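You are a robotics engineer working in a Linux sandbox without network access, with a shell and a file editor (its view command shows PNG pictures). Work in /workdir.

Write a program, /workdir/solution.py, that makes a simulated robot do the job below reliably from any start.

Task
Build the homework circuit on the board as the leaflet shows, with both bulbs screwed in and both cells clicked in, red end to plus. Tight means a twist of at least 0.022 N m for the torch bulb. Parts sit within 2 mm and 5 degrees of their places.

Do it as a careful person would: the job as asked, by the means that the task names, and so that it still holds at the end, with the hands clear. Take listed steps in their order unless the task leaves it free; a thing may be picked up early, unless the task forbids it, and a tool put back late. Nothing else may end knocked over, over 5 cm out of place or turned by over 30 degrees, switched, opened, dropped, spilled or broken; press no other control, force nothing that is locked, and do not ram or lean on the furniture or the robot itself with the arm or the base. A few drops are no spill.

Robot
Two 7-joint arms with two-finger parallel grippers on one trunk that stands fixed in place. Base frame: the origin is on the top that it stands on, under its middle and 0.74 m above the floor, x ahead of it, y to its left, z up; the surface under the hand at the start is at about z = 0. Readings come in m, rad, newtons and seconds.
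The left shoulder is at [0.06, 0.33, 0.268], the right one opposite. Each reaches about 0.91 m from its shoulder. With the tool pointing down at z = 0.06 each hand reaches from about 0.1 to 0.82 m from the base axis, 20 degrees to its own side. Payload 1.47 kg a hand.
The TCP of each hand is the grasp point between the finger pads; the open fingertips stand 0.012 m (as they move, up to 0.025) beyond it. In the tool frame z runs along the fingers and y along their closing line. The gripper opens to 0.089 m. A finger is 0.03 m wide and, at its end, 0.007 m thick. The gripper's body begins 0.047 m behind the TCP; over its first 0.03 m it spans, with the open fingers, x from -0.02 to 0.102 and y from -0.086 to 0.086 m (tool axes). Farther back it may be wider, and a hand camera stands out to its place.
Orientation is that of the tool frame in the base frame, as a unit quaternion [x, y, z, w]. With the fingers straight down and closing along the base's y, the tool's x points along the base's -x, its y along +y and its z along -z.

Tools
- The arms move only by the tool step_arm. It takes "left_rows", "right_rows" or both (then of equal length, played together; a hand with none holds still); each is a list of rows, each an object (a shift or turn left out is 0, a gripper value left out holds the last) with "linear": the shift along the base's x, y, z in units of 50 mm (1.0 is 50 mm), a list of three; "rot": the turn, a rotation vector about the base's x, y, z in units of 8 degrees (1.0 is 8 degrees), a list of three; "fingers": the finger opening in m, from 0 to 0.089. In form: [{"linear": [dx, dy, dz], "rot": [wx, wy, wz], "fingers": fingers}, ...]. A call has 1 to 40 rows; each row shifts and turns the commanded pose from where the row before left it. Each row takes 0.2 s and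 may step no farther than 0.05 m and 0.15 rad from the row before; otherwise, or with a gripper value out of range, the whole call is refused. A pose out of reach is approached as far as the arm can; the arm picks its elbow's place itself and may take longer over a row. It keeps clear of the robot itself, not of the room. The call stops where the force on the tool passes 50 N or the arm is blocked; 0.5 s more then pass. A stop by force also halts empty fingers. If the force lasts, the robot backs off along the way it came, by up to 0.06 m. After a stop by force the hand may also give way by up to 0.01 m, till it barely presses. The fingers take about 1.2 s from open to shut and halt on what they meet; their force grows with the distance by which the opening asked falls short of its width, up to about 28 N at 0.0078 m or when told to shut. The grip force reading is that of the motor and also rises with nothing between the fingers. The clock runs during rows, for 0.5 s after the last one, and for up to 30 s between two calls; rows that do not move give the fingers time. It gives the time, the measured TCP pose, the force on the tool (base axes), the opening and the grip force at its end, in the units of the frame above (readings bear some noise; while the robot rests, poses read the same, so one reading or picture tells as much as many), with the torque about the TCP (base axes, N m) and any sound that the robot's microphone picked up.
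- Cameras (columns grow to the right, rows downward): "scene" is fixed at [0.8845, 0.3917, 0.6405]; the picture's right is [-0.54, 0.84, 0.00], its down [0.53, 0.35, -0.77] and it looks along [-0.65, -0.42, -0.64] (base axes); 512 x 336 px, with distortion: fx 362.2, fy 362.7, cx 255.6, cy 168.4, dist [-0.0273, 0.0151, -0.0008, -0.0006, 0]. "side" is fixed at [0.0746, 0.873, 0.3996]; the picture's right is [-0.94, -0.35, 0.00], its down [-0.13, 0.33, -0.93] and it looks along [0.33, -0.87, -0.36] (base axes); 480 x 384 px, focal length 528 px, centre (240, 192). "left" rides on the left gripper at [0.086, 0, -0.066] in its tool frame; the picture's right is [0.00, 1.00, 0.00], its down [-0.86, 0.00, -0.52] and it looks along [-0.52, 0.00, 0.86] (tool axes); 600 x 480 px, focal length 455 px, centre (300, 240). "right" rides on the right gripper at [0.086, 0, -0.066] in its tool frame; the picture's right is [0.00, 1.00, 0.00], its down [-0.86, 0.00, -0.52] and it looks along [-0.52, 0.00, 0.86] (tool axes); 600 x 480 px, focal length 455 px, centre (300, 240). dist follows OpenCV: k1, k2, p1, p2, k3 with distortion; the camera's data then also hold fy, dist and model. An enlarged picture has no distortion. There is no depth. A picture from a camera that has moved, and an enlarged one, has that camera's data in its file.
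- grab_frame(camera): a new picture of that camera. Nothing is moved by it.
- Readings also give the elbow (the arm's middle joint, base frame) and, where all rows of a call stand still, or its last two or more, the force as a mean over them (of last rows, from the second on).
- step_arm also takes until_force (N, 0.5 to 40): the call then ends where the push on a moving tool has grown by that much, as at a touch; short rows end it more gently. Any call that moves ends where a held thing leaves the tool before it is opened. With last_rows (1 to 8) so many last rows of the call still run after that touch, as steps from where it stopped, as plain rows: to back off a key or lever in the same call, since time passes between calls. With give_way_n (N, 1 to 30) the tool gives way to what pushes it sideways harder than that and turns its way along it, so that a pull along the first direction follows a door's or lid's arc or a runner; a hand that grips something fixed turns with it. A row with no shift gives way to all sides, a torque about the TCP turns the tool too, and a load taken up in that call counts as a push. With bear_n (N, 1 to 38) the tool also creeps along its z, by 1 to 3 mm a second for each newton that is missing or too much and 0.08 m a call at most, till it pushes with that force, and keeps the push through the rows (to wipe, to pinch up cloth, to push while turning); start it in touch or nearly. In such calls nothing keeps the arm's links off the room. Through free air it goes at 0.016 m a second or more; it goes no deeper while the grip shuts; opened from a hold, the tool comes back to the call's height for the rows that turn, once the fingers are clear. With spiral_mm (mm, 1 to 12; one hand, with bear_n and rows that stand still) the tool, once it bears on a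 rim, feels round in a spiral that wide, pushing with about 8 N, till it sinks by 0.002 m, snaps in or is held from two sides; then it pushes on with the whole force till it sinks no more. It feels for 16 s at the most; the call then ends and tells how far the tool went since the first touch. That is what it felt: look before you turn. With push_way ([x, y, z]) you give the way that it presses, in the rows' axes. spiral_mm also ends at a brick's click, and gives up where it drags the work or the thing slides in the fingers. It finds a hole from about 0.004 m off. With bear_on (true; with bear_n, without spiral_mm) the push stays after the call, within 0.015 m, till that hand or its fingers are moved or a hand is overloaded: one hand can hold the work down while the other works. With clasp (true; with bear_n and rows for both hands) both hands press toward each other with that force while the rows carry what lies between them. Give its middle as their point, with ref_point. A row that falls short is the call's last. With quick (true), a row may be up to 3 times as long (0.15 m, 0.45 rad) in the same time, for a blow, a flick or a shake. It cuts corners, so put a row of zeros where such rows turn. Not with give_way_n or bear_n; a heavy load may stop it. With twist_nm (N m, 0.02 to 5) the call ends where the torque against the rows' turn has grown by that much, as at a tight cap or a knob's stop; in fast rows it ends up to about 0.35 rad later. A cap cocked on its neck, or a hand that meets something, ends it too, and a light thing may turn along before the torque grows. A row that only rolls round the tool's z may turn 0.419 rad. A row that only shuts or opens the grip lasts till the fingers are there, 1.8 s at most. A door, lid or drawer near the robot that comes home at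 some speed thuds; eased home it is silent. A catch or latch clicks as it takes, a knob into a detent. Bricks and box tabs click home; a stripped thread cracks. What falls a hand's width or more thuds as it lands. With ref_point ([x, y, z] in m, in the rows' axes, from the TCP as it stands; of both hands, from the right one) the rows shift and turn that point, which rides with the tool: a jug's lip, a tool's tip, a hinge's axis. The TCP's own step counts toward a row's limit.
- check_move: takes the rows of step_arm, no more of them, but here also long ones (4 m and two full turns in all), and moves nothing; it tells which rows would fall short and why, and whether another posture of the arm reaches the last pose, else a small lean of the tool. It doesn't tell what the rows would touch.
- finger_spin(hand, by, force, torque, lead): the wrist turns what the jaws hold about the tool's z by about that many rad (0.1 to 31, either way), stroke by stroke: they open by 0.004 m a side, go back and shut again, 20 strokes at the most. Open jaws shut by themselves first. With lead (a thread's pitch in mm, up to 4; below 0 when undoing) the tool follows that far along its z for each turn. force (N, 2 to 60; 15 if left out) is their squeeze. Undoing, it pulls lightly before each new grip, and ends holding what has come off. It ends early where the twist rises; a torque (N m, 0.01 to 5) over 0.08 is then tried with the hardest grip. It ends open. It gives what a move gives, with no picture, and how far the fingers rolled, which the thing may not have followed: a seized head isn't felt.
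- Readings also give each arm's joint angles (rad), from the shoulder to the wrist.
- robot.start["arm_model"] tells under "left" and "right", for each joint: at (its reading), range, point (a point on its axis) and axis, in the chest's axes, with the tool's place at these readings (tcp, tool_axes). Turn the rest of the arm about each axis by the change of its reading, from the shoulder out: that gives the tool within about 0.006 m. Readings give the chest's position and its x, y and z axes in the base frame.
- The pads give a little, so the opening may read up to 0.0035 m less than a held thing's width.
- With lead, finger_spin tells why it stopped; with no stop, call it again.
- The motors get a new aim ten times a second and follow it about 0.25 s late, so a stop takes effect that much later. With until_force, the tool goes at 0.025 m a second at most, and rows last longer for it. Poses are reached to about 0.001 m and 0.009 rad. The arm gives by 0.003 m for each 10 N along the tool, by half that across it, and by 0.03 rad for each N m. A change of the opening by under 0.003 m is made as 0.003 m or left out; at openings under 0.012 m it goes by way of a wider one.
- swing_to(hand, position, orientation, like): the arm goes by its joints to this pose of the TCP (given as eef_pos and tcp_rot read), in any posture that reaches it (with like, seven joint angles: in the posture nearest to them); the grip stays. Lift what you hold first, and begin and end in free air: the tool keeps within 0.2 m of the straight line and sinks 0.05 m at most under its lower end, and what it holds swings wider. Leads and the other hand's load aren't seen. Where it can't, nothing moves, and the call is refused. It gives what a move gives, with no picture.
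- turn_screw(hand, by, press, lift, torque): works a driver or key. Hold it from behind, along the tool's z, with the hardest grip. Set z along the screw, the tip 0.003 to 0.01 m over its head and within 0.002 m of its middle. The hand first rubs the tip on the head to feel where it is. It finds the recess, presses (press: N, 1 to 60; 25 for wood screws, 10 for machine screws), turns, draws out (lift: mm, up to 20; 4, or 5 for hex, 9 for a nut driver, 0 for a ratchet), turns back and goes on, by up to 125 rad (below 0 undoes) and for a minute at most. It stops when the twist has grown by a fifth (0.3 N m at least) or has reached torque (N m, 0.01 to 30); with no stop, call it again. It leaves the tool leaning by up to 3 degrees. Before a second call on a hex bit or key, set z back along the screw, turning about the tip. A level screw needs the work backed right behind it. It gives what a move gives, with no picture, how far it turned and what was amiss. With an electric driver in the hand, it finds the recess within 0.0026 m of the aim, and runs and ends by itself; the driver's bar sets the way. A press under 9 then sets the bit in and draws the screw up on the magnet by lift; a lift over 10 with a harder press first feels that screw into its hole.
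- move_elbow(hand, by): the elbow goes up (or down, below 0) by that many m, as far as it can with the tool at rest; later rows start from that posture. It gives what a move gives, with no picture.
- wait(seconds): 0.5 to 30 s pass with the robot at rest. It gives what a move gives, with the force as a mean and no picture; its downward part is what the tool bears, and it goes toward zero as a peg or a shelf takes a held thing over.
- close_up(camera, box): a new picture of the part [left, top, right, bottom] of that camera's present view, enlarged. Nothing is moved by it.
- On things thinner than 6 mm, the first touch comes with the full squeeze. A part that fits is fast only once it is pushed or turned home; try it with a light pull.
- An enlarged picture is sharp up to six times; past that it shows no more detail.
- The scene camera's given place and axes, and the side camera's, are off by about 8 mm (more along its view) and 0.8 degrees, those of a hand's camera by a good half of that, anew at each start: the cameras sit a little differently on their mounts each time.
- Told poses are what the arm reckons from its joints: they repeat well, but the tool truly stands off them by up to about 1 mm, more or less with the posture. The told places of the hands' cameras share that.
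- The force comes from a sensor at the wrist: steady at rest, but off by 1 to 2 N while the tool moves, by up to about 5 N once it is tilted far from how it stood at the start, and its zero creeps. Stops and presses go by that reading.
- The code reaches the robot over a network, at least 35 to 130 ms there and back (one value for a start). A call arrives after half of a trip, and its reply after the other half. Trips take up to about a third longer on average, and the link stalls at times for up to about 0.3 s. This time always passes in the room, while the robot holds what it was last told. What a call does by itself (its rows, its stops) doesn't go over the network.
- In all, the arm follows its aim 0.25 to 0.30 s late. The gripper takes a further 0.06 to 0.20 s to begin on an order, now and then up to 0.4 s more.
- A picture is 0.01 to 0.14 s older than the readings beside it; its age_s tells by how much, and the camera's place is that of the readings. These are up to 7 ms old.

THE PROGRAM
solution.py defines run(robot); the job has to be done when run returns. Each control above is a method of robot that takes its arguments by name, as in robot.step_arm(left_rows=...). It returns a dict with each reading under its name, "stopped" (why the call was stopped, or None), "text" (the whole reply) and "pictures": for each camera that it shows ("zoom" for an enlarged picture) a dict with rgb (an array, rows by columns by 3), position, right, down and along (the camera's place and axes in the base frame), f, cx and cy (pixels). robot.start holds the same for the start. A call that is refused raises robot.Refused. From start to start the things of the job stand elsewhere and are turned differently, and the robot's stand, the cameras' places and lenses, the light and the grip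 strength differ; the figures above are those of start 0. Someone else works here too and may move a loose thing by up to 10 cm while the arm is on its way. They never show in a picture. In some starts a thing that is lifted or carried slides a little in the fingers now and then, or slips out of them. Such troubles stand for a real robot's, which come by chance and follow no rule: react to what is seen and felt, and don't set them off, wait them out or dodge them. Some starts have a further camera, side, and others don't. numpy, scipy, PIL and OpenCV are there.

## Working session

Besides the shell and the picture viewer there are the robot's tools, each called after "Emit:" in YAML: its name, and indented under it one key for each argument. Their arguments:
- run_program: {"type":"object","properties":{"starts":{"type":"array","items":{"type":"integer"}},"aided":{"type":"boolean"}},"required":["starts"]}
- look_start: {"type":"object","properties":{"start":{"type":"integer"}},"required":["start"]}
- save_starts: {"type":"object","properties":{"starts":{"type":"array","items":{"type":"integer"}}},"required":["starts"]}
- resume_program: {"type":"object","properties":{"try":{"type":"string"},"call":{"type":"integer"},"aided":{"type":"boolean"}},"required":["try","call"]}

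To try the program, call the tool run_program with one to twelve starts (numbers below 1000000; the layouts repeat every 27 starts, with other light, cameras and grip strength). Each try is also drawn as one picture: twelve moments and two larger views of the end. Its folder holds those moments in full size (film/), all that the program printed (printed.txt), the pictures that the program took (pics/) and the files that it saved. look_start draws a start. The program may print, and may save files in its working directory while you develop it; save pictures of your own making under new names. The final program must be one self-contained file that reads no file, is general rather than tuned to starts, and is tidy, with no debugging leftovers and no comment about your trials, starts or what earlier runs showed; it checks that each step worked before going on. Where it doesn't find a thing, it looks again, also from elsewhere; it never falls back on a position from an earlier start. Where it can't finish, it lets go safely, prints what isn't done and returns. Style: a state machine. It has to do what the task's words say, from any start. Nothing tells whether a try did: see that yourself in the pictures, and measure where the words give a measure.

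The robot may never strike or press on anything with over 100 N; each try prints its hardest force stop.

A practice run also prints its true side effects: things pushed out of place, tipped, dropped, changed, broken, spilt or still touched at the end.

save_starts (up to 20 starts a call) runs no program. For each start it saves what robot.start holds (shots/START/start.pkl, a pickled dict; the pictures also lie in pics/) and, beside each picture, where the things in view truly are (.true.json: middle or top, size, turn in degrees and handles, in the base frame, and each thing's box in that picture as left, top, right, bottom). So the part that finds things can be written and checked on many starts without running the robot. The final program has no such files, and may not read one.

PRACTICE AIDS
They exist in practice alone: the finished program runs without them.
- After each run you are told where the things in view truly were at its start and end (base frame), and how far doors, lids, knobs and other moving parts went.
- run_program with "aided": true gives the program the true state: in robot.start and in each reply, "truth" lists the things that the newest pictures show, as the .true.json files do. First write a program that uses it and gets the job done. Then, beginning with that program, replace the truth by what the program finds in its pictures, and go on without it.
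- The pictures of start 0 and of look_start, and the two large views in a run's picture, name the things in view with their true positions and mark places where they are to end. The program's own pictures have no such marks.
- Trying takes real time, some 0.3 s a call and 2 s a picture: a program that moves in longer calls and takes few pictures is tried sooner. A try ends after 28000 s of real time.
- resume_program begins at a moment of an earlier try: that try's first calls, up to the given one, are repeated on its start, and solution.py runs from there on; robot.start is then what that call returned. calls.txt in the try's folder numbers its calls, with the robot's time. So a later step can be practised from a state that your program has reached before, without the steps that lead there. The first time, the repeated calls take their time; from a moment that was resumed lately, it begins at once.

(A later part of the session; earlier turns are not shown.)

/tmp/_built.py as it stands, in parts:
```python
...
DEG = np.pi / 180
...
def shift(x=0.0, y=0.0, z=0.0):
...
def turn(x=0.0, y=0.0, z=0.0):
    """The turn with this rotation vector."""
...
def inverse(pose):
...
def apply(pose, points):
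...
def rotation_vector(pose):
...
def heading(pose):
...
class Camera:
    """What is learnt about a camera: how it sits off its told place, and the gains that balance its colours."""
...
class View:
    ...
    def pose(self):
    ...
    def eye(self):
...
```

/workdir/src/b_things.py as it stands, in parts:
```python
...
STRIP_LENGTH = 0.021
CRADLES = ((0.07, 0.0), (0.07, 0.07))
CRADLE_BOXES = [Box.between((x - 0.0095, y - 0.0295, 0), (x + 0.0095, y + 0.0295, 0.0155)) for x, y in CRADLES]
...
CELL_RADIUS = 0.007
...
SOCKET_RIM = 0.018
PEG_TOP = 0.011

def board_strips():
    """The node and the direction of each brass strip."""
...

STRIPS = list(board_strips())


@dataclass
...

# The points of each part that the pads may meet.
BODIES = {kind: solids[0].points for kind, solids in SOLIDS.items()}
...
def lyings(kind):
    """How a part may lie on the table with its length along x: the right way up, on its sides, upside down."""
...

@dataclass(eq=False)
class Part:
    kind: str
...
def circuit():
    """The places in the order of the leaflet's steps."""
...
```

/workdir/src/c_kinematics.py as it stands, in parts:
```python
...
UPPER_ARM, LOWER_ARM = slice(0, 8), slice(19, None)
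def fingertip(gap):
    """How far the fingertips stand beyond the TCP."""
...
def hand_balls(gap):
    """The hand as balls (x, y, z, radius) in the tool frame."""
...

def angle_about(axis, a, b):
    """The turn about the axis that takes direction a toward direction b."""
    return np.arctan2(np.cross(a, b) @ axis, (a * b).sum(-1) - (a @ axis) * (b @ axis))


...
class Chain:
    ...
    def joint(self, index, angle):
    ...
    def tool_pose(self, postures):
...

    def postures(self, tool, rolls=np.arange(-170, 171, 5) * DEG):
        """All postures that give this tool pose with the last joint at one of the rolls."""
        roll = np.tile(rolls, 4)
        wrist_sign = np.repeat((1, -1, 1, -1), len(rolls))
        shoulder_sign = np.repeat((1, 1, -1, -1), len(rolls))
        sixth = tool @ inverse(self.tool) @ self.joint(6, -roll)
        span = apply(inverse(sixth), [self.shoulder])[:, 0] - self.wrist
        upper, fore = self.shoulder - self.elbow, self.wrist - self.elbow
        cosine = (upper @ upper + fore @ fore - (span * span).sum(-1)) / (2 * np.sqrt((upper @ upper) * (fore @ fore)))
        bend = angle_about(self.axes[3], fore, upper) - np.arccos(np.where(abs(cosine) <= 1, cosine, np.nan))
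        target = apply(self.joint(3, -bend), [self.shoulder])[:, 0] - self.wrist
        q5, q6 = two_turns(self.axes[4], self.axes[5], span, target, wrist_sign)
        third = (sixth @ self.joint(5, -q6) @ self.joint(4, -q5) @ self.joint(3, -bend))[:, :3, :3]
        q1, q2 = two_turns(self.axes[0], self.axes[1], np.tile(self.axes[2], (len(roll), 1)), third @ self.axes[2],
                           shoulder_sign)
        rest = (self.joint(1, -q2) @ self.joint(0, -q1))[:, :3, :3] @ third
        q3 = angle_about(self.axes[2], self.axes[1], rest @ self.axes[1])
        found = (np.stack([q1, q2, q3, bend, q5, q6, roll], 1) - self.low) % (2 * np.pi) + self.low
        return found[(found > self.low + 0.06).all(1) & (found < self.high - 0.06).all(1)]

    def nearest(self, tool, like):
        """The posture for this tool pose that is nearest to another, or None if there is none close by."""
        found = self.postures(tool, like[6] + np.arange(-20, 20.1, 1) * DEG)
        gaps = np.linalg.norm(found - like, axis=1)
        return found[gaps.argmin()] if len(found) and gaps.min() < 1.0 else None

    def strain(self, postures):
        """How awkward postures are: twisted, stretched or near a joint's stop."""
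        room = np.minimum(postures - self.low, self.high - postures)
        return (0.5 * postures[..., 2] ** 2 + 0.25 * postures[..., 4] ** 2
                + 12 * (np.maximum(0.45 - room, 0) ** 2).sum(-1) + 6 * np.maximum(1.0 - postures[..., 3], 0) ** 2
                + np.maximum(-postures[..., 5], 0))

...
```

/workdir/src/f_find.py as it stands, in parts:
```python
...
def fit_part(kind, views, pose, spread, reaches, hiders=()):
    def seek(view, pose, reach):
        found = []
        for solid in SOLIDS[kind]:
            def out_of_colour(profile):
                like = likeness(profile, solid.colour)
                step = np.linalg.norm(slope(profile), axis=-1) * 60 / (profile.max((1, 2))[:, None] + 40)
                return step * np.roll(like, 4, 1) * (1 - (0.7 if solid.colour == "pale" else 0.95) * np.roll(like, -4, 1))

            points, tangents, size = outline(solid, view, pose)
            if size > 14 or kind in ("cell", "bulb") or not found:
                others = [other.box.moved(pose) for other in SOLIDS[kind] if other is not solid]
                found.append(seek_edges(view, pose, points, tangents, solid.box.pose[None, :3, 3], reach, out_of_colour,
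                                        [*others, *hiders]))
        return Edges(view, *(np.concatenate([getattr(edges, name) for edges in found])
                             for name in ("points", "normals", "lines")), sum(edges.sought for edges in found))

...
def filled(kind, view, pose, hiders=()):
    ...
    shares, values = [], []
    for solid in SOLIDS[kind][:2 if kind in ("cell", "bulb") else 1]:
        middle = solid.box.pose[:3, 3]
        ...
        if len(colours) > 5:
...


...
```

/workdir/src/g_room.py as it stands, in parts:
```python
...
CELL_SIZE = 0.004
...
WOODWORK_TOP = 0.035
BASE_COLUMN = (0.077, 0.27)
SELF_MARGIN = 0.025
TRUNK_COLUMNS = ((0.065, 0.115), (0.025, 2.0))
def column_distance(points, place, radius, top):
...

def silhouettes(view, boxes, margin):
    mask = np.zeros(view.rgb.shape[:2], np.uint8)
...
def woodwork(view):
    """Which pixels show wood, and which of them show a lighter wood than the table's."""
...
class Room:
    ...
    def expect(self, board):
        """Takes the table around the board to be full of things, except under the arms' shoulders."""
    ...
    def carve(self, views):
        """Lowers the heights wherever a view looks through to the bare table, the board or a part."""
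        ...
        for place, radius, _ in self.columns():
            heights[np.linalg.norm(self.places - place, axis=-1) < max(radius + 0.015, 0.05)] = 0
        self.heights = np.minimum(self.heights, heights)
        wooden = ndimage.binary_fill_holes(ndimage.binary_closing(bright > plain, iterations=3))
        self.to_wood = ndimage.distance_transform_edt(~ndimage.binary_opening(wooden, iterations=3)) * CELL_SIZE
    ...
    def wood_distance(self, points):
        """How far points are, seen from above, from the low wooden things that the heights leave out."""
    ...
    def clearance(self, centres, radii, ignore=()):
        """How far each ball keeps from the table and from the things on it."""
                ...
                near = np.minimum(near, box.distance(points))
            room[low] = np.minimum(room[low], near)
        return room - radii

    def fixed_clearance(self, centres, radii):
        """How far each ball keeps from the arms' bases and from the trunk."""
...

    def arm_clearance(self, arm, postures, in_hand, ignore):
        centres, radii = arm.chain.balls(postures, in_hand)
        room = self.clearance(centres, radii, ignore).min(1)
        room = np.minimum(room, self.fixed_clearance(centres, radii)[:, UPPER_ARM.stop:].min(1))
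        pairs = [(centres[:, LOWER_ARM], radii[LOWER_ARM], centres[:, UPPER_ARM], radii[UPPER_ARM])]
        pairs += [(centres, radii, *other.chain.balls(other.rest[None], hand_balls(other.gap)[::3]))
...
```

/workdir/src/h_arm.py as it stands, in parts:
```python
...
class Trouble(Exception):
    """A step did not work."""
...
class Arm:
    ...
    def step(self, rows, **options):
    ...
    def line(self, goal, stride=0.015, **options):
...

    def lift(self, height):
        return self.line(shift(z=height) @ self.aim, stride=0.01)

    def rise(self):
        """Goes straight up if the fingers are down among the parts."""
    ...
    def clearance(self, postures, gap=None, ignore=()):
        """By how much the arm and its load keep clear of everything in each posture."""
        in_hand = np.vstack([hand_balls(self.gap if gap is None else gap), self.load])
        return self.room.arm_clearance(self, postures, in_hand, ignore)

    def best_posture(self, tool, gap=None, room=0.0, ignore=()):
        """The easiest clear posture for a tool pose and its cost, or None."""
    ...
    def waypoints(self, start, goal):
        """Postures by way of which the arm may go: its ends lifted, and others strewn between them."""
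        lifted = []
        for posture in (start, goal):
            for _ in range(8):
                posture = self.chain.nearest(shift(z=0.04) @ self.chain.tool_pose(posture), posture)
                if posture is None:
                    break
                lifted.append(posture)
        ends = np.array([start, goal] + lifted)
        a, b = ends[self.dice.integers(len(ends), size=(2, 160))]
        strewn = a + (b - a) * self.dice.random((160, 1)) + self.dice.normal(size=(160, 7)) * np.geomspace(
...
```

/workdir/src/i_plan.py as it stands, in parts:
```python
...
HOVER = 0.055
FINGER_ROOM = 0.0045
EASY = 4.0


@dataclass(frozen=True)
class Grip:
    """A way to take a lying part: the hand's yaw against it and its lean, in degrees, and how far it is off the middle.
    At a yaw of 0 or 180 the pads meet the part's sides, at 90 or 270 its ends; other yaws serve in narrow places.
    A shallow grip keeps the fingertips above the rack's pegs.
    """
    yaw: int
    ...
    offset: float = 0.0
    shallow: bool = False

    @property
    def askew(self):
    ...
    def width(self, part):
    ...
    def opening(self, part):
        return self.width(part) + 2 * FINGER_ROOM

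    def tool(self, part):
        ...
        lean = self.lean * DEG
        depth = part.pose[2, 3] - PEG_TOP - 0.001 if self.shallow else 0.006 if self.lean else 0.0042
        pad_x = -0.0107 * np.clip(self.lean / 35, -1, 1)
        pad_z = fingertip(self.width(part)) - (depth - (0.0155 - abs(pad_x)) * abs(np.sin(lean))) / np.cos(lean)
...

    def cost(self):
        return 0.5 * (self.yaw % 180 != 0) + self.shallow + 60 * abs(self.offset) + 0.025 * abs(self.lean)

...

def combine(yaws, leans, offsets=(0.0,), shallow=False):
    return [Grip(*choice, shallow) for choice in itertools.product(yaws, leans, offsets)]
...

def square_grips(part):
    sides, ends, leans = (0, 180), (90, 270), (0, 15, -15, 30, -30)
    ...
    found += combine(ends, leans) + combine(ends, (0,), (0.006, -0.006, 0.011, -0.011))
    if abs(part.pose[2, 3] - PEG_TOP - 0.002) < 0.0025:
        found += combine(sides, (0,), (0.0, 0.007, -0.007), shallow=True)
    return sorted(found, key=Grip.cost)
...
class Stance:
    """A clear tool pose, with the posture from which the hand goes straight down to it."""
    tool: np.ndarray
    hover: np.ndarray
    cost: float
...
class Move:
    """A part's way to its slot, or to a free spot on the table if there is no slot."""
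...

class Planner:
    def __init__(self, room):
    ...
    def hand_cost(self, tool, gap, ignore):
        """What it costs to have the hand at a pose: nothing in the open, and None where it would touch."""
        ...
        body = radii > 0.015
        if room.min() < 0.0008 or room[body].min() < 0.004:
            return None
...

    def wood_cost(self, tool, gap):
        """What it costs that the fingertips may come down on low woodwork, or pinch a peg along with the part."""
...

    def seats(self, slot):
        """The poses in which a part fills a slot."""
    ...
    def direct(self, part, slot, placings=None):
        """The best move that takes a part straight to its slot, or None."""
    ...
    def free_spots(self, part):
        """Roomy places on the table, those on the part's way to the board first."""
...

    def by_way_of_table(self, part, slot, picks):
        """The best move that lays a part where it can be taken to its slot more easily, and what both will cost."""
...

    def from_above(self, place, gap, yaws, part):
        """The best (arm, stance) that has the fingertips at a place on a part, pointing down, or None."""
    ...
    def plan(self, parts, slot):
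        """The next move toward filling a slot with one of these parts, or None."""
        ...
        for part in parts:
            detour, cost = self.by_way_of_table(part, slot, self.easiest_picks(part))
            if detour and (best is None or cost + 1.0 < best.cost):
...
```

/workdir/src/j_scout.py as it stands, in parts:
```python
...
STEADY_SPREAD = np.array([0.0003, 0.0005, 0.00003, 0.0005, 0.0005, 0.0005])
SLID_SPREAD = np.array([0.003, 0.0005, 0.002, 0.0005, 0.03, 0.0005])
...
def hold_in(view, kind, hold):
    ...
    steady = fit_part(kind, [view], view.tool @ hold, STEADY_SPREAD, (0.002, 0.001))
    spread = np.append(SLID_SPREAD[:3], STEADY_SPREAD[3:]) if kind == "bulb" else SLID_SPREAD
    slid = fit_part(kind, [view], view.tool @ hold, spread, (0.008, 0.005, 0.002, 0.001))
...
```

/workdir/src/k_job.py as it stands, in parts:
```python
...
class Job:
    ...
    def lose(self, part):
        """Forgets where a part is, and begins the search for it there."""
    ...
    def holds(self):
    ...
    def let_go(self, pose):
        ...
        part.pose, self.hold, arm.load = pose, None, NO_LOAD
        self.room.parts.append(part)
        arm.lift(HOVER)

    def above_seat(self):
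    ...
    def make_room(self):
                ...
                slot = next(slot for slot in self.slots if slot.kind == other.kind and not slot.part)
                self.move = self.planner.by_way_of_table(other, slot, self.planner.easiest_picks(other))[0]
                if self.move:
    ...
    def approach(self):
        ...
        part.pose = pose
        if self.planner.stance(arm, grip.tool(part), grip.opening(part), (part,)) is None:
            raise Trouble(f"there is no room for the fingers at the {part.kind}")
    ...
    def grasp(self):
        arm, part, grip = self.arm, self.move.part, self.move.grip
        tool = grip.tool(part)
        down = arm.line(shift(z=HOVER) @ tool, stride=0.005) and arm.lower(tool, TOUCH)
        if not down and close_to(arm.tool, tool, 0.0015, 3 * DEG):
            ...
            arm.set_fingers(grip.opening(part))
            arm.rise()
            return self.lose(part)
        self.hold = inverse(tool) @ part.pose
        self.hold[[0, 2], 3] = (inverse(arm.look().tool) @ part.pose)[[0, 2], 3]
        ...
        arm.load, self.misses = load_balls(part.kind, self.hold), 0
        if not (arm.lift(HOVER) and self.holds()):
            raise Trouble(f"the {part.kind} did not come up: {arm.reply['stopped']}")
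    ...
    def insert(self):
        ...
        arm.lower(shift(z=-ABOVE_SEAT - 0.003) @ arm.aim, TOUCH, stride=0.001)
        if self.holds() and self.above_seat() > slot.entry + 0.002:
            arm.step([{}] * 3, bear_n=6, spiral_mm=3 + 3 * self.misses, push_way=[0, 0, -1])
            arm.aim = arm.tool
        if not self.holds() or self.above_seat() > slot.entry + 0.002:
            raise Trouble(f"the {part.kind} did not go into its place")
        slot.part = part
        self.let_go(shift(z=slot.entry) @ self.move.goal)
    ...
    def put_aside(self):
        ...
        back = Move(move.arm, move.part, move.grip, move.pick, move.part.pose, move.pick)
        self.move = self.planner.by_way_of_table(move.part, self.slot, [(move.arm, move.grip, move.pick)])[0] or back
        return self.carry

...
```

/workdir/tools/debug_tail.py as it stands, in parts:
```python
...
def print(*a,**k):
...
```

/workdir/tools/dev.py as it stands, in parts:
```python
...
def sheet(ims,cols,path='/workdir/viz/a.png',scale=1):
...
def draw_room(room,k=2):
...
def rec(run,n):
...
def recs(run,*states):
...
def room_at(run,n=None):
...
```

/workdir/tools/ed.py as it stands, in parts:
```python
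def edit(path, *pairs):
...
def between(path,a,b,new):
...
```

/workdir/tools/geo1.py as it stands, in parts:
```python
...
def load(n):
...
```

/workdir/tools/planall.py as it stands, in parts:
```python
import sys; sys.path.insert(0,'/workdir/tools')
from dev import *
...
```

View /workdir/viz/a.png

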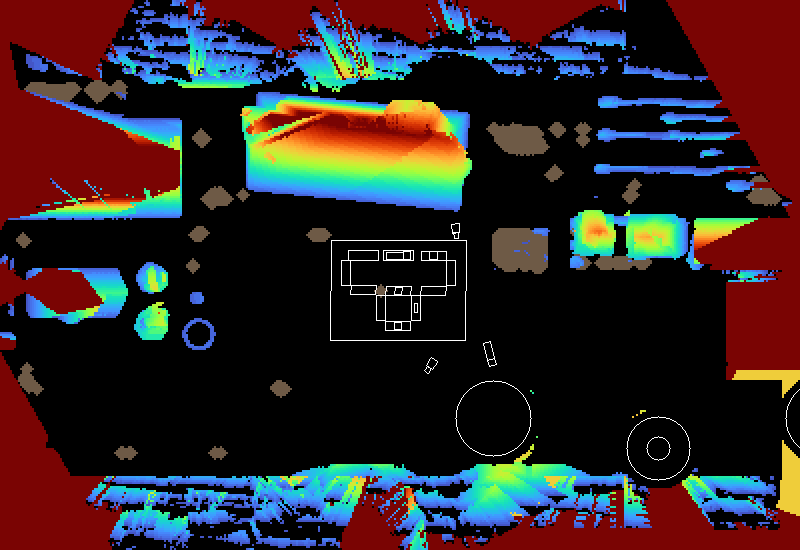

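```bash
cd /workdir && cat > /tmp/e.py <<'E'
import sys; sys.path.insert(0,'/workdir/tools')
from ed import *
# kinematics
between('c_kinematics.py','    def nearest(','    def strain(','''    def along(self, posture, tools):
        """The postures that take the tool through these poses with the least movement, as far as it gets."""
        found = [posture]
        for tool in tools:
            for _ in range(4):
                links = self.links(posture)
                now = links[6] @ self.tool
                miss = np.append((tool - now)[:3, 3], rotation_vector(tool @ inverse(now)))
                axes = (links[:, :3, :3] @ self.axes[..., None])[..., 0]
                levers = now[:3, 3] - apply(links, self.points[:, None])[:, 0]
                posture = posture + np.linalg.lstsq(np.hstack([np.cross(axes, levers), axes]).T, miss, rcond=None)[0]
            if abs(miss).max() > 0.001 or abs(posture - found[-1]).max() > 0.7 or not self.allows(posture):
                break
            found.append(posture)
        return np.array(found)

''')
edit('c_kinematics.py',('''        return found[(found > self.low + 0.06).all(1) & (found < self.high - 0.06).all(1)]
''','''        return found[self.allows(found)]

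    def allows(self, postures):
        return ((postures > self.low + 0.06) & (postures < self.high - 0.06)).all(-1)
'''),
('    def postures(self, tool, rolls=np.arange(-170, 171, 5) * DEG):\n        """All postures that give this tool pose with the last joint at one of the rolls."""\n',
 '    def postures(self, tool):\n        """The postures that give this tool pose, in steps of the last joint."""\n        rolls = np.arange(-170, 171, 5) * DEG\n'),
('''def angle_about(''','''def guard_balls(gap):
    """The coarser balls by which the robot keeps its hand off the arms' bases."""
    pairs = ((gap / 2 - 0.002, 0.0136, 0.019), (0.048 + 0.25 * gap, -0.046, 0.013))
    return np.array([(0, side * y, z, radius) for side in (-1, 1) for y, z, radius in pairs]
                    + [(0.077, 0, -0.0845, 0.032), (0.01, 0, -0.113, 0.068)])


def angle_about('''))
edit('h_arm.py',('''        lifted = []
        for posture in (start, goal):
            for _ in range(8):
                posture = self.chain.nearest(shift(z=0.04) @ self.chain.tool_pose(posture), posture)
                if posture is None:
                    break
                lifted.append(posture)
        ends = np.array([start, goal] + lifted)
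''','''        lifts = np.array([shift(z=0.04 * step) for step in range(1, 9)])
        ends = np.vstack([start, goal] + [self.chain.along(posture, lifts @ self.chain.tool_pose(posture))[1:]
                                          for posture in (start, goal)])
'''),
('''        in_hand = np.vstack([hand_balls(self.gap if gap is None else gap), self.load])
        return self.room.arm_clearance(self, postures, in_hand, ignore)
''','''        return self.room.arm_clearance(self, postures, self.gap if gap is None else gap, ignore)
'''),
('''    def lift(self, height):
        return self.line(shift(z=height) @ self.aim, stride=0.01)
''','''    def back_off(self, way):
        return self.line(shift(*way) @ self.aim, stride=0.01)

    def lift(self, height):
        return self.back_off((0, 0, height))
'''))
# room
edit('b_things.py',('''STRIPS = list(board_strips())
''','''STRIPS = list(board_strips())
PINS = np.array([(node + 0.018 * way)[:2] for node, way in STRIPS])
'''),('CRADLES = ((','PIN_SIZE = (0.002, 0.01)\nCRADLES = (('),('PEG_TOP = 0.011','RACK_FLOOR = 0.005'))
edit('g_room.py',('BASE_COLUMN = (0.077, 0.27)\n','BASE_COLUMN = (0.063, 0.27)\nBASE_GUARD = (np.array([0.018, 0, 0.057]), np.array([-0.0115, 0, 0.25]), 0.071)\nLINK_MARGIN = 0.014\n'),
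('''def silhouettes(''','''def capsule_distance(points, start, end, radius):
    share = np.clip((points - start) @ (end - start) / ((end - start) @ (end - start)), 0, 1)
    return np.linalg.norm(points - start - share[..., None] * (end - start), axis=-1) - radius


def silhouettes('''),
('max(radius + 0.015, 0.05)','max(radius + 0.025, 0.05)'),
('ndimage.binary_closing(bright > plain, iterations=3))','ndimage.binary_closing((bright > plain) | (heights > 0.03), iterations=3))'),
('''            room[low] = np.minimum(room[low], near)
''','''            on_board = apply(inverse(self.board), points)
            among = on_board[:, 2] < 0.025
            near[among] = np.minimum(near[among], column_distance(on_board[among, None], PINS, *PIN_SIZE).min(1))
            room[low] = np.minimum(room[low], near)
'''),
('''    def arm_clearance(self, arm, postures, in_hand, ignore):
        centres, radii = arm.chain.balls(postures, in_hand)
        room = self.clearance(centres, radii, ignore).min(1)
        room = np.minimum(room, self.fixed_clearance(centres, radii)[:, UPPER_ARM.stop:].min(1))
''','''    def guard_clearance(self, tools, gap):
        """By how much the robot's own guard lets the hand take these poses."""
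        balls = guard_balls(gap)
        return np.min([capsule_distance(apply(tools, balls[:, :3]) - arm.chain.shoulder * (1, 1, 0), *BASE_GUARD)
                       - balls[:, 3] for arm in self.arms], axis=(0, -1))

    def arm_clearance(self, arm, postures, gap, ignore):
        centres, radii = arm.chain.balls(postures, np.vstack([hand_balls(gap), arm.load]))
        fixed = self.fixed_clearance(centres, radii + LINK_MARGIN * (radii > 0.04))[:, UPPER_ARM.stop:]
        room = np.min([self.clearance(centres, radii, ignore).min(1), fixed.min(1),
                       self.guard_clearance(arm.chain.tool_pose(postures), gap)], axis=0)
'''))
# plan
edit('i_plan.py',('EASY = 4.0\n','EASY = 4.0\nTIGHT = 0.0008\n'),
("    A shallow grip keeps the fingertips above the rack's pegs.\n","    A shallow grip keeps the fingertips above the rack's pegs or the board's pins.\n"),
('    shallow: bool = False\n','    shallow: bool = False\n    room: float = FINGER_ROOM\n'),
('return self.width(part) + 2 * FINGER_ROOM','return self.width(part) + 2 * self.room'),
('''        depth = part.pose[2, 3] - PEG_TOP - 0.001 if self.shallow else 0.006 if self.lean else 0.0042
''','''        depth = 0.0062 if self.lean else 0.0042
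        if self.shallow:
            depth = -0.0007 if part.kind in ROUND else -0.0035
'''),
('''    def cost(self):
        return 0.5 * (self.yaw''','''    def covers(self, part):
        """Whether the pads reach far enough over the part to hold it."""
        if self.shallow or (self.yaw % 180 == 0 and part.kind != "bulb"):
            return True
        x, _, z = (inverse(self.tool(part)) @ part.pose)[:3, 3]
        return min(0.0155 - abs(x), fingertip(self.width(part)) - z) > (0.002 if part.kind in ROUND else -0.003)

    def cost(self):
        return 0.5 * (self.yaw'''))
between('i_plan.py','def combine(','def square_grips(','''def combine(yaws, leans, offsets=(0.0,), **options):
    return [Grip(*choice, **options) for choice in itertools.product(yaws, leans, offsets)]


def tight_grips(part, yaws):
    """Grips for narrow places."""
    offsets = (0.0, 0.004, -0.004, 0.007, -0.007, 0.011, -0.011)
    found = combine(yaws, (0, 12, -12, 24, -24, 36, -36, 50, -50), offsets, room=0.0028)
    found += combine([yaw for yaw in yaws if yaw % 90 == 0], (0,), offsets, room=0.0028, shallow=True)
    return [grip for grip in found if grip.covers(part) and not (grip.shallow and grip.yaw % 180 and part.kind == "bulb")]


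''')
edit('i_plan.py',('''    if abs(part.pose[2, 3] - PEG_TOP - 0.002) < 0.0025:
''','''    if lies_raised(part):
'''),
('''    """A clear tool pose, with the posture from which the hand goes straight down to it."""
    tool: np.ndarray
''','''    """A clear tool pose, the straight way up from it, and the posture at the top of that way."""
    tool: np.ndarray
    way: np.ndarray
'''),
('if room.min() < 0.0008 or room[body].min() < 0.004:','if min(room.min(), self.room.guard_clearance(tool, gap)) < TIGHT or room[body].min() < 0.004:'))
between('i_plan.py','    def wood_cost(','    def seats(','''    def pick_cost(self, part, grip):
        """What a grip risks beyond the hand's cost, above all by fingertips that may come down on low woodwork."""
        balls = hand_balls(grip.opening(part))
        tips = apply(grip.tool(part), balls[balls[:, 3] < 0.005, :3])
        near = np.interp(self.room.wood_distance(tips), (0, 0.01), (1, 0)) * (tips[:, 2] < 0.022)
        return 2 * grip.askew + (0 if grip.shallow and lies_raised(part) else 3 * near.max() + 10 * near.mean())

    def stance(self, arm, tool, gap, ignore, may_slant=False):
        cost = self.hand_cost(tool, gap, ignore)
        found = cost is not None and arm.best_posture(tool, gap, TIGHT, ignore)
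        if not found:
            return None
        for slant in (0, 1) if may_slant else (0,):
            way = HOVER * np.append(-slant * tool[:2, 2], 1)
            postures = arm.chain.along(found[0], [shift(*share * way) @ tool for share in (0.25, 0.5, 0.75, 1)])
            if len(postures) == 5 and arm.clearance(postures, gap, ignore).min() >= TIGHT:
                swivel = np.linalg.norm(postures[-1] - postures[0])
                return Stance(tool, way, postures[-1], cost + arm.chain.strain(postures).max() + swivel + 0.3 * slant)
        return None

    def picks(self, part, grips):
        for grip, arm in itertools.product(grips, self.room.arms):
            stance = self.stance(arm, grip.tool(part), grip.opening(part), (part,), may_slant=True)
            if stance:
                stance.cost += self.pick_cost(part, grip)
                yield arm, grip, stance

''')
between('i_plan.py','    def by_way_of_table(','    def from_above(','''    def by_way_of_table(self, part, slot, picks, ways):
        """The best move that lays a part where it can be taken to its slot more easily, and what both will cost."""
        best, placings = (None, np.inf), {}
        for spot, lying in itertools.product(self.free_spots(part) if picks else (), ways):
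            for yaw in np.arange(0, 360, 30) * DEG:
                laid = Part(part.kind, shift(*spot[:2]) @ turn(z=yaw) @ lying)
                moves = [Move(arm, part, grip, pick, laid.pose, place) for arm, grip, pick in picks
                         for place in [self.stance(arm, laid.pose @ inverse(part.pose) @ pick.tool,
                                                   grip.opening(part), (part,))] if place]
                move = min(moves, key=lambda move: move.cost, default=None)
                if move is None or move.cost > best[1]:
                    continue
                onward = self.direct(laid, slot, placings) if lying[2, 2] > 0.7 else move
                if onward and move.cost + onward.cost < best[1]:
                    best = (move, move.cost + onward.cost)
            if best[0] and best[1] < best[0].pick.cost + EASY:
                break
        return best

    def easiest_picks(self, part, grips):
        """Each arm's best picks with these grips."""
        costs = [self.hand_cost(grip.tool(part), grip.opening(part), (part,)) for grip in grips]
        rated = sorted(((cost + self.pick_cost(part, grip) + grip.cost(), grip)
                        for cost, grip in zip(costs, grips) if cost is not None), key=lambda item: item[0])
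        picks = sorted(itertools.islice(self.picks(part, [grip for _, grip in rated]), 40), key=pick_total)
        return [pick for arm in self.room.arms for pick in [pick for pick in picks if pick[0] is arm][:3]]

    def relocation(self, part, slot):
        """The best (move, cost) by way of the table. A tipped block is rolled on the way, if there is room for it."""
        ways = lyings(part.kind)
        if part.kind in ROUND or part.pose[2, 2] > 0.7:
            picks = self.easiest_picks(part, [grip for grip in square_grips(part) if abs(grip.lean) <= 30])
            if min(map(pick_total, picks), default=np.inf) > EASY:
                picks += self.easiest_picks(part, tight_grips(part, range(0, 360, 15)))
            return self.by_way_of_table(part, slot, picks, ways[:1])
        picks = self.easiest_picks(part, combine((90, 270), (45, -45)))
        rolled = self.by_way_of_table(part, slot, picks, ways[1:3] if part.pose[2, 2] < -0.7 else ways[:1])
        if rolled[0] and rolled[0].cost < 2 * EASY:
            return rolled
        picks = self.easiest_picks(part, tight_grips(part, (90, 270)))
        return min(rolled, self.by_way_of_table(part, slot, picks, [lying_of(part)]), key=lambda item: item[1])

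''')
edit('i_plan.py',('self.by_way_of_table(part, slot, self.easiest_picks(part))','self.relocation(part, slot)'),
('class Planner:','''def pick_total(pick):
    _, grip, stance = pick
    return stance.cost + grip.cost()


class Planner:'''))
edit('b_things.py',('''@dataclass(eq=False)
class Slot:''','''def lying_of(part):
    """The way to lie on the table that is nearest to how a part lies."""
    return max(lyings(part.kind), key=lambda lying: lying[2, :3] @ part.pose[2, :3])


def lies_raised(part):
    return part.pose[2, 3] - lying_of(part)[2, 3] > 0.65 * RACK_FLOOR


@dataclass(eq=False)
class Slot:'''),('''# The points of each part that''','''ROUND = ("cell", "bulb")

# The points of each part that'''))
edit('f_find.py',('size > 14 or kind in ("cell", "bulb") or','size > 14 or kind in ROUND or'),('[:2 if kind in ("cell", "bulb") else 1]','[:2 if kind in ROUND else 1]'))
edit('j_scout.py',('np.append(SLID_SPREAD[:3], STEADY_SPREAD[3:]) if','np.append(SLID_SPREAD[0], STEADY_SPREAD[1:]) if'))
edit('k_job.py',('self.planner.by_way_of_table(other, slot, self.planner.easiest_picks(other))[0]','self.planner.relocation(other, slot)[0]'),
('grip.opening(part), (part,)) is None:','grip.opening(part), (part,), may_slant=True) is None:'),
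('down = arm.line(shift(z=HOVER) @ tool, stride=0.005)','down = arm.line(shift(*way) @ tool, stride=0.005)'),
('        tool = grip.tool(part)\n        down =','        tool, way = grip.tool(part), self.move.pick.way\n        down ='),
('''            arm.rise()
            return self.lose(part)
        self.hold = inverse(tool)''','''            arm.back_off(way)
            return self.lose(part)
        self.hold = inverse(tool)'''),
('if not (arm.lift(HOVER) and self.holds()):','if not (arm.back_off(way) and self.holds()):'),
('''        self.room.parts.append(part)
        arm.lift(HOVER)
''','''        self.room.parts.append(part)
        arm.back_off(self.move.place.way)
'''),
('''        if self.holds() and self.above_seat() > slot.entry + 0.002:
            arm.step([{}] * 3, bear_n=6, spiral_mm=3 + 3 * self.misses, push_way=[0, 0, -1])
            arm.aim = arm.tool
''','''        if self.holds() and self.above_seat() > slot.entry + 0.002:
            arm.step([{}] * 3, bear_n=6, spiral_mm=4 + self.misses, push_way=[0, 0, -1])
            arm.aim = arm.tool
            if slot.entry and self.above_seat() < slot.entry - 0.003:
                raise Trouble(f"the {part.kind} went down beside its place")
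'''),
('''        self.move = self.planner.by_way_of_table(move.part, self.slot, [(move.arm, move.grip, move.pick)])[0] or back
''','''        picks = [(move.arm, move.grip, move.pick)]
        self.move = self.planner.by_way_of_table(move.part, self.slot, picks, [lying_of(move.part)])[0] or back
'''))
E
python /tmp/e.py; cat > /tmp/t.py <<'E'
import sys; sys.path.insert(0,'/workdir/tools')
from dev import *
D=pickle.load(open('/tmp/D.pkl','rb')); room=room_at('023_start28')
e=np.array([room.guard_clearance(d[2],d[0]) for d in D]); print('guard at boundary',np.percentile(e,[0,10,50,75,85,90,95]))
def show(m): return 'NONE' if m is None else '%s%s(%d,%d,%.0f%s r%.1f)%.1f slant%.0f ->%s'%('' if m.slot else 'T:',m.arm.hand[0],m.grip.yaw,m.grip.lean,m.grip.offset*1000,'s'*m.grip.shallow,m.grip.room*1000,m.cost,np.linalg.norm(m.pick.way[:2])*1000,m.goal[:3,3])
for run,n,kind,near,si in (('023_start28',None,'holder',(.156,.346),3),('023_start31',None,'bulb',(.289,-.076),12),('023_start42',None,'resistor',(.298,-.081),1),('023_start37',583,'bulb',(.399,-.259),12)):
    room=room_at(run,n); P=Planner(room)
    if run[-2:]=='37' or not any(p.kind==kind and np.linalg.norm(p.pose[:2,3]-near)<.02 for p in room.parts):
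        n=n or [r for r in recs(run) if any(k==kind and np.linalg.norm(p[:2,3]-near)<.02 for k,p in r['parts'])][-1]['n']; room=room_at(run,n); P=Planner(room)
        V=[View(r['pic'],Camera(*rec(run,n)['cams'][r['cam']]),r['gaps'][r['cam']]) for r in recs(run,'survey')]; V=[v for v in V if v.eye[2]>0.3]
        now=room.parts; room.parts=[Part(*p) for p in recs(run,'approach')[0]['parts']]; room.expect(room.board); room.carve(V); room.parts=now
    p=min((p for p in room.parts if p.kind==kind),key=lambda p:np.linalg.norm(p.pose[:2,3]-near)); t=time.time()
    print(run,p.pose[:3,3],p.pose[:3,0],p.pose[2,:3],show(P.plan([p],circuit()[si])),'%.0fs'%(time.time()-t))
b=p.pose; im=draw_room(room,8); c=((b[:2,3]-room.origin)/CELL_SIZE*8).astype(int); c=np.array(im.shape[:2])-c
sheet([im[c[0]-200:c[0]+200,c[1]-200:c[1]+200],cv2.resize(draw_room(room,2),(582,400))],2)
room=room_at('023_start41'); P=Planner(room); seat=room.board@circuit()[9].pose; p=min(room.parts,key=lambda p:np.linalg.norm(p.pose[:3,3]-seat[:3,3]))
print(P.from_above(seat[:3,3]+(0,0,CELL_RADIUS),0.0,heading(seat)+np.array([0,np.pi]),p)[1].hover)
E
python /tmp/t.py
```

```text
guard at boundary [-0.02  -0.01  -0.004 -0.002 -0.001  0.     0.017]
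023_start28 [0.156 0.346 0.008] [0.158 0.987 0.   ] [0. 0. 1.] T:l(90,-24,-11 r2.8)4.4 slant22 ->[0.22  0.6   0.008] 12s
023_start31 [ 0.283 -0.076  0.02 ] [ 0.994 -0.005 -0.113] [-0.113  0.001  0.994] T:l(0,0,0s r4.5)1.5 slant0 ->[ 0.16  -0.08   0.007] 2s
023_start42 [ 0.296 -0.078  0.02 ] [ 0.992 -0.12   0.033] [0.033 0.999 0.008] T:l(90,0,0 r2.8)1.3 slant0 ->[ 0.16  -0.02   0.009] 1s
023_start37 [ 0.399 -0.259  0.007] [-0.818 -0.573  0.052] [0.052 0.    0.999] T:l(60,-12,-7 r2.8)5.6 slant0 ->[ 0.2   -0.11   0.007] 8s
[-0.621 -0.114  0.094  2.543  0.016  0.712  1.03 ]
```

View /workdir/viz/a.png

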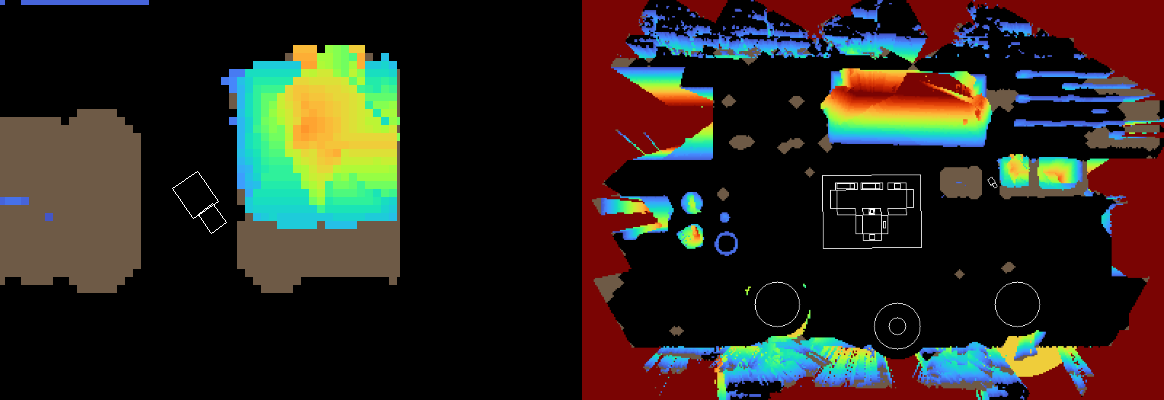

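```bash
cd /workdir && ls && wc -l src/* && cat build.sh
```

```text
build.sh
pics
runs
shots
solution.py
src
start0
tools
viz
   97 src/a_frames.py
  158 src/b_things.py
  168 src/c_kinematics.py
  111 src/d_views.py
  153 src/e_fit.py
  156 src/f_find.py
  172 src/g_room.py
  223 src/h_arm.py
  287 src/i_plan.py
  144 src/j_scout.py
  346 src/k_job.py
 2015 total
#!/bin/sh
# build.sh [debug [RUN RECNUMBER CALL [extra.py]]]
cd /workdir; cat src/[a-y]_*.py > solution.py
if [ "$1" = debug ]; then cat tools/debug_tail.py >> solution.py
 if [ -n "$2" ]; then echo "_RESUME=('$2',$3,$4)" >> solution.py; else echo "_RESUME=None" >> solution.py; fi
 [ -n "$5" ] && cat $5 >> solution.py
fi
python -c "import ast;ast.parse(open('solution.py').read())"; wc -l solution.py
```

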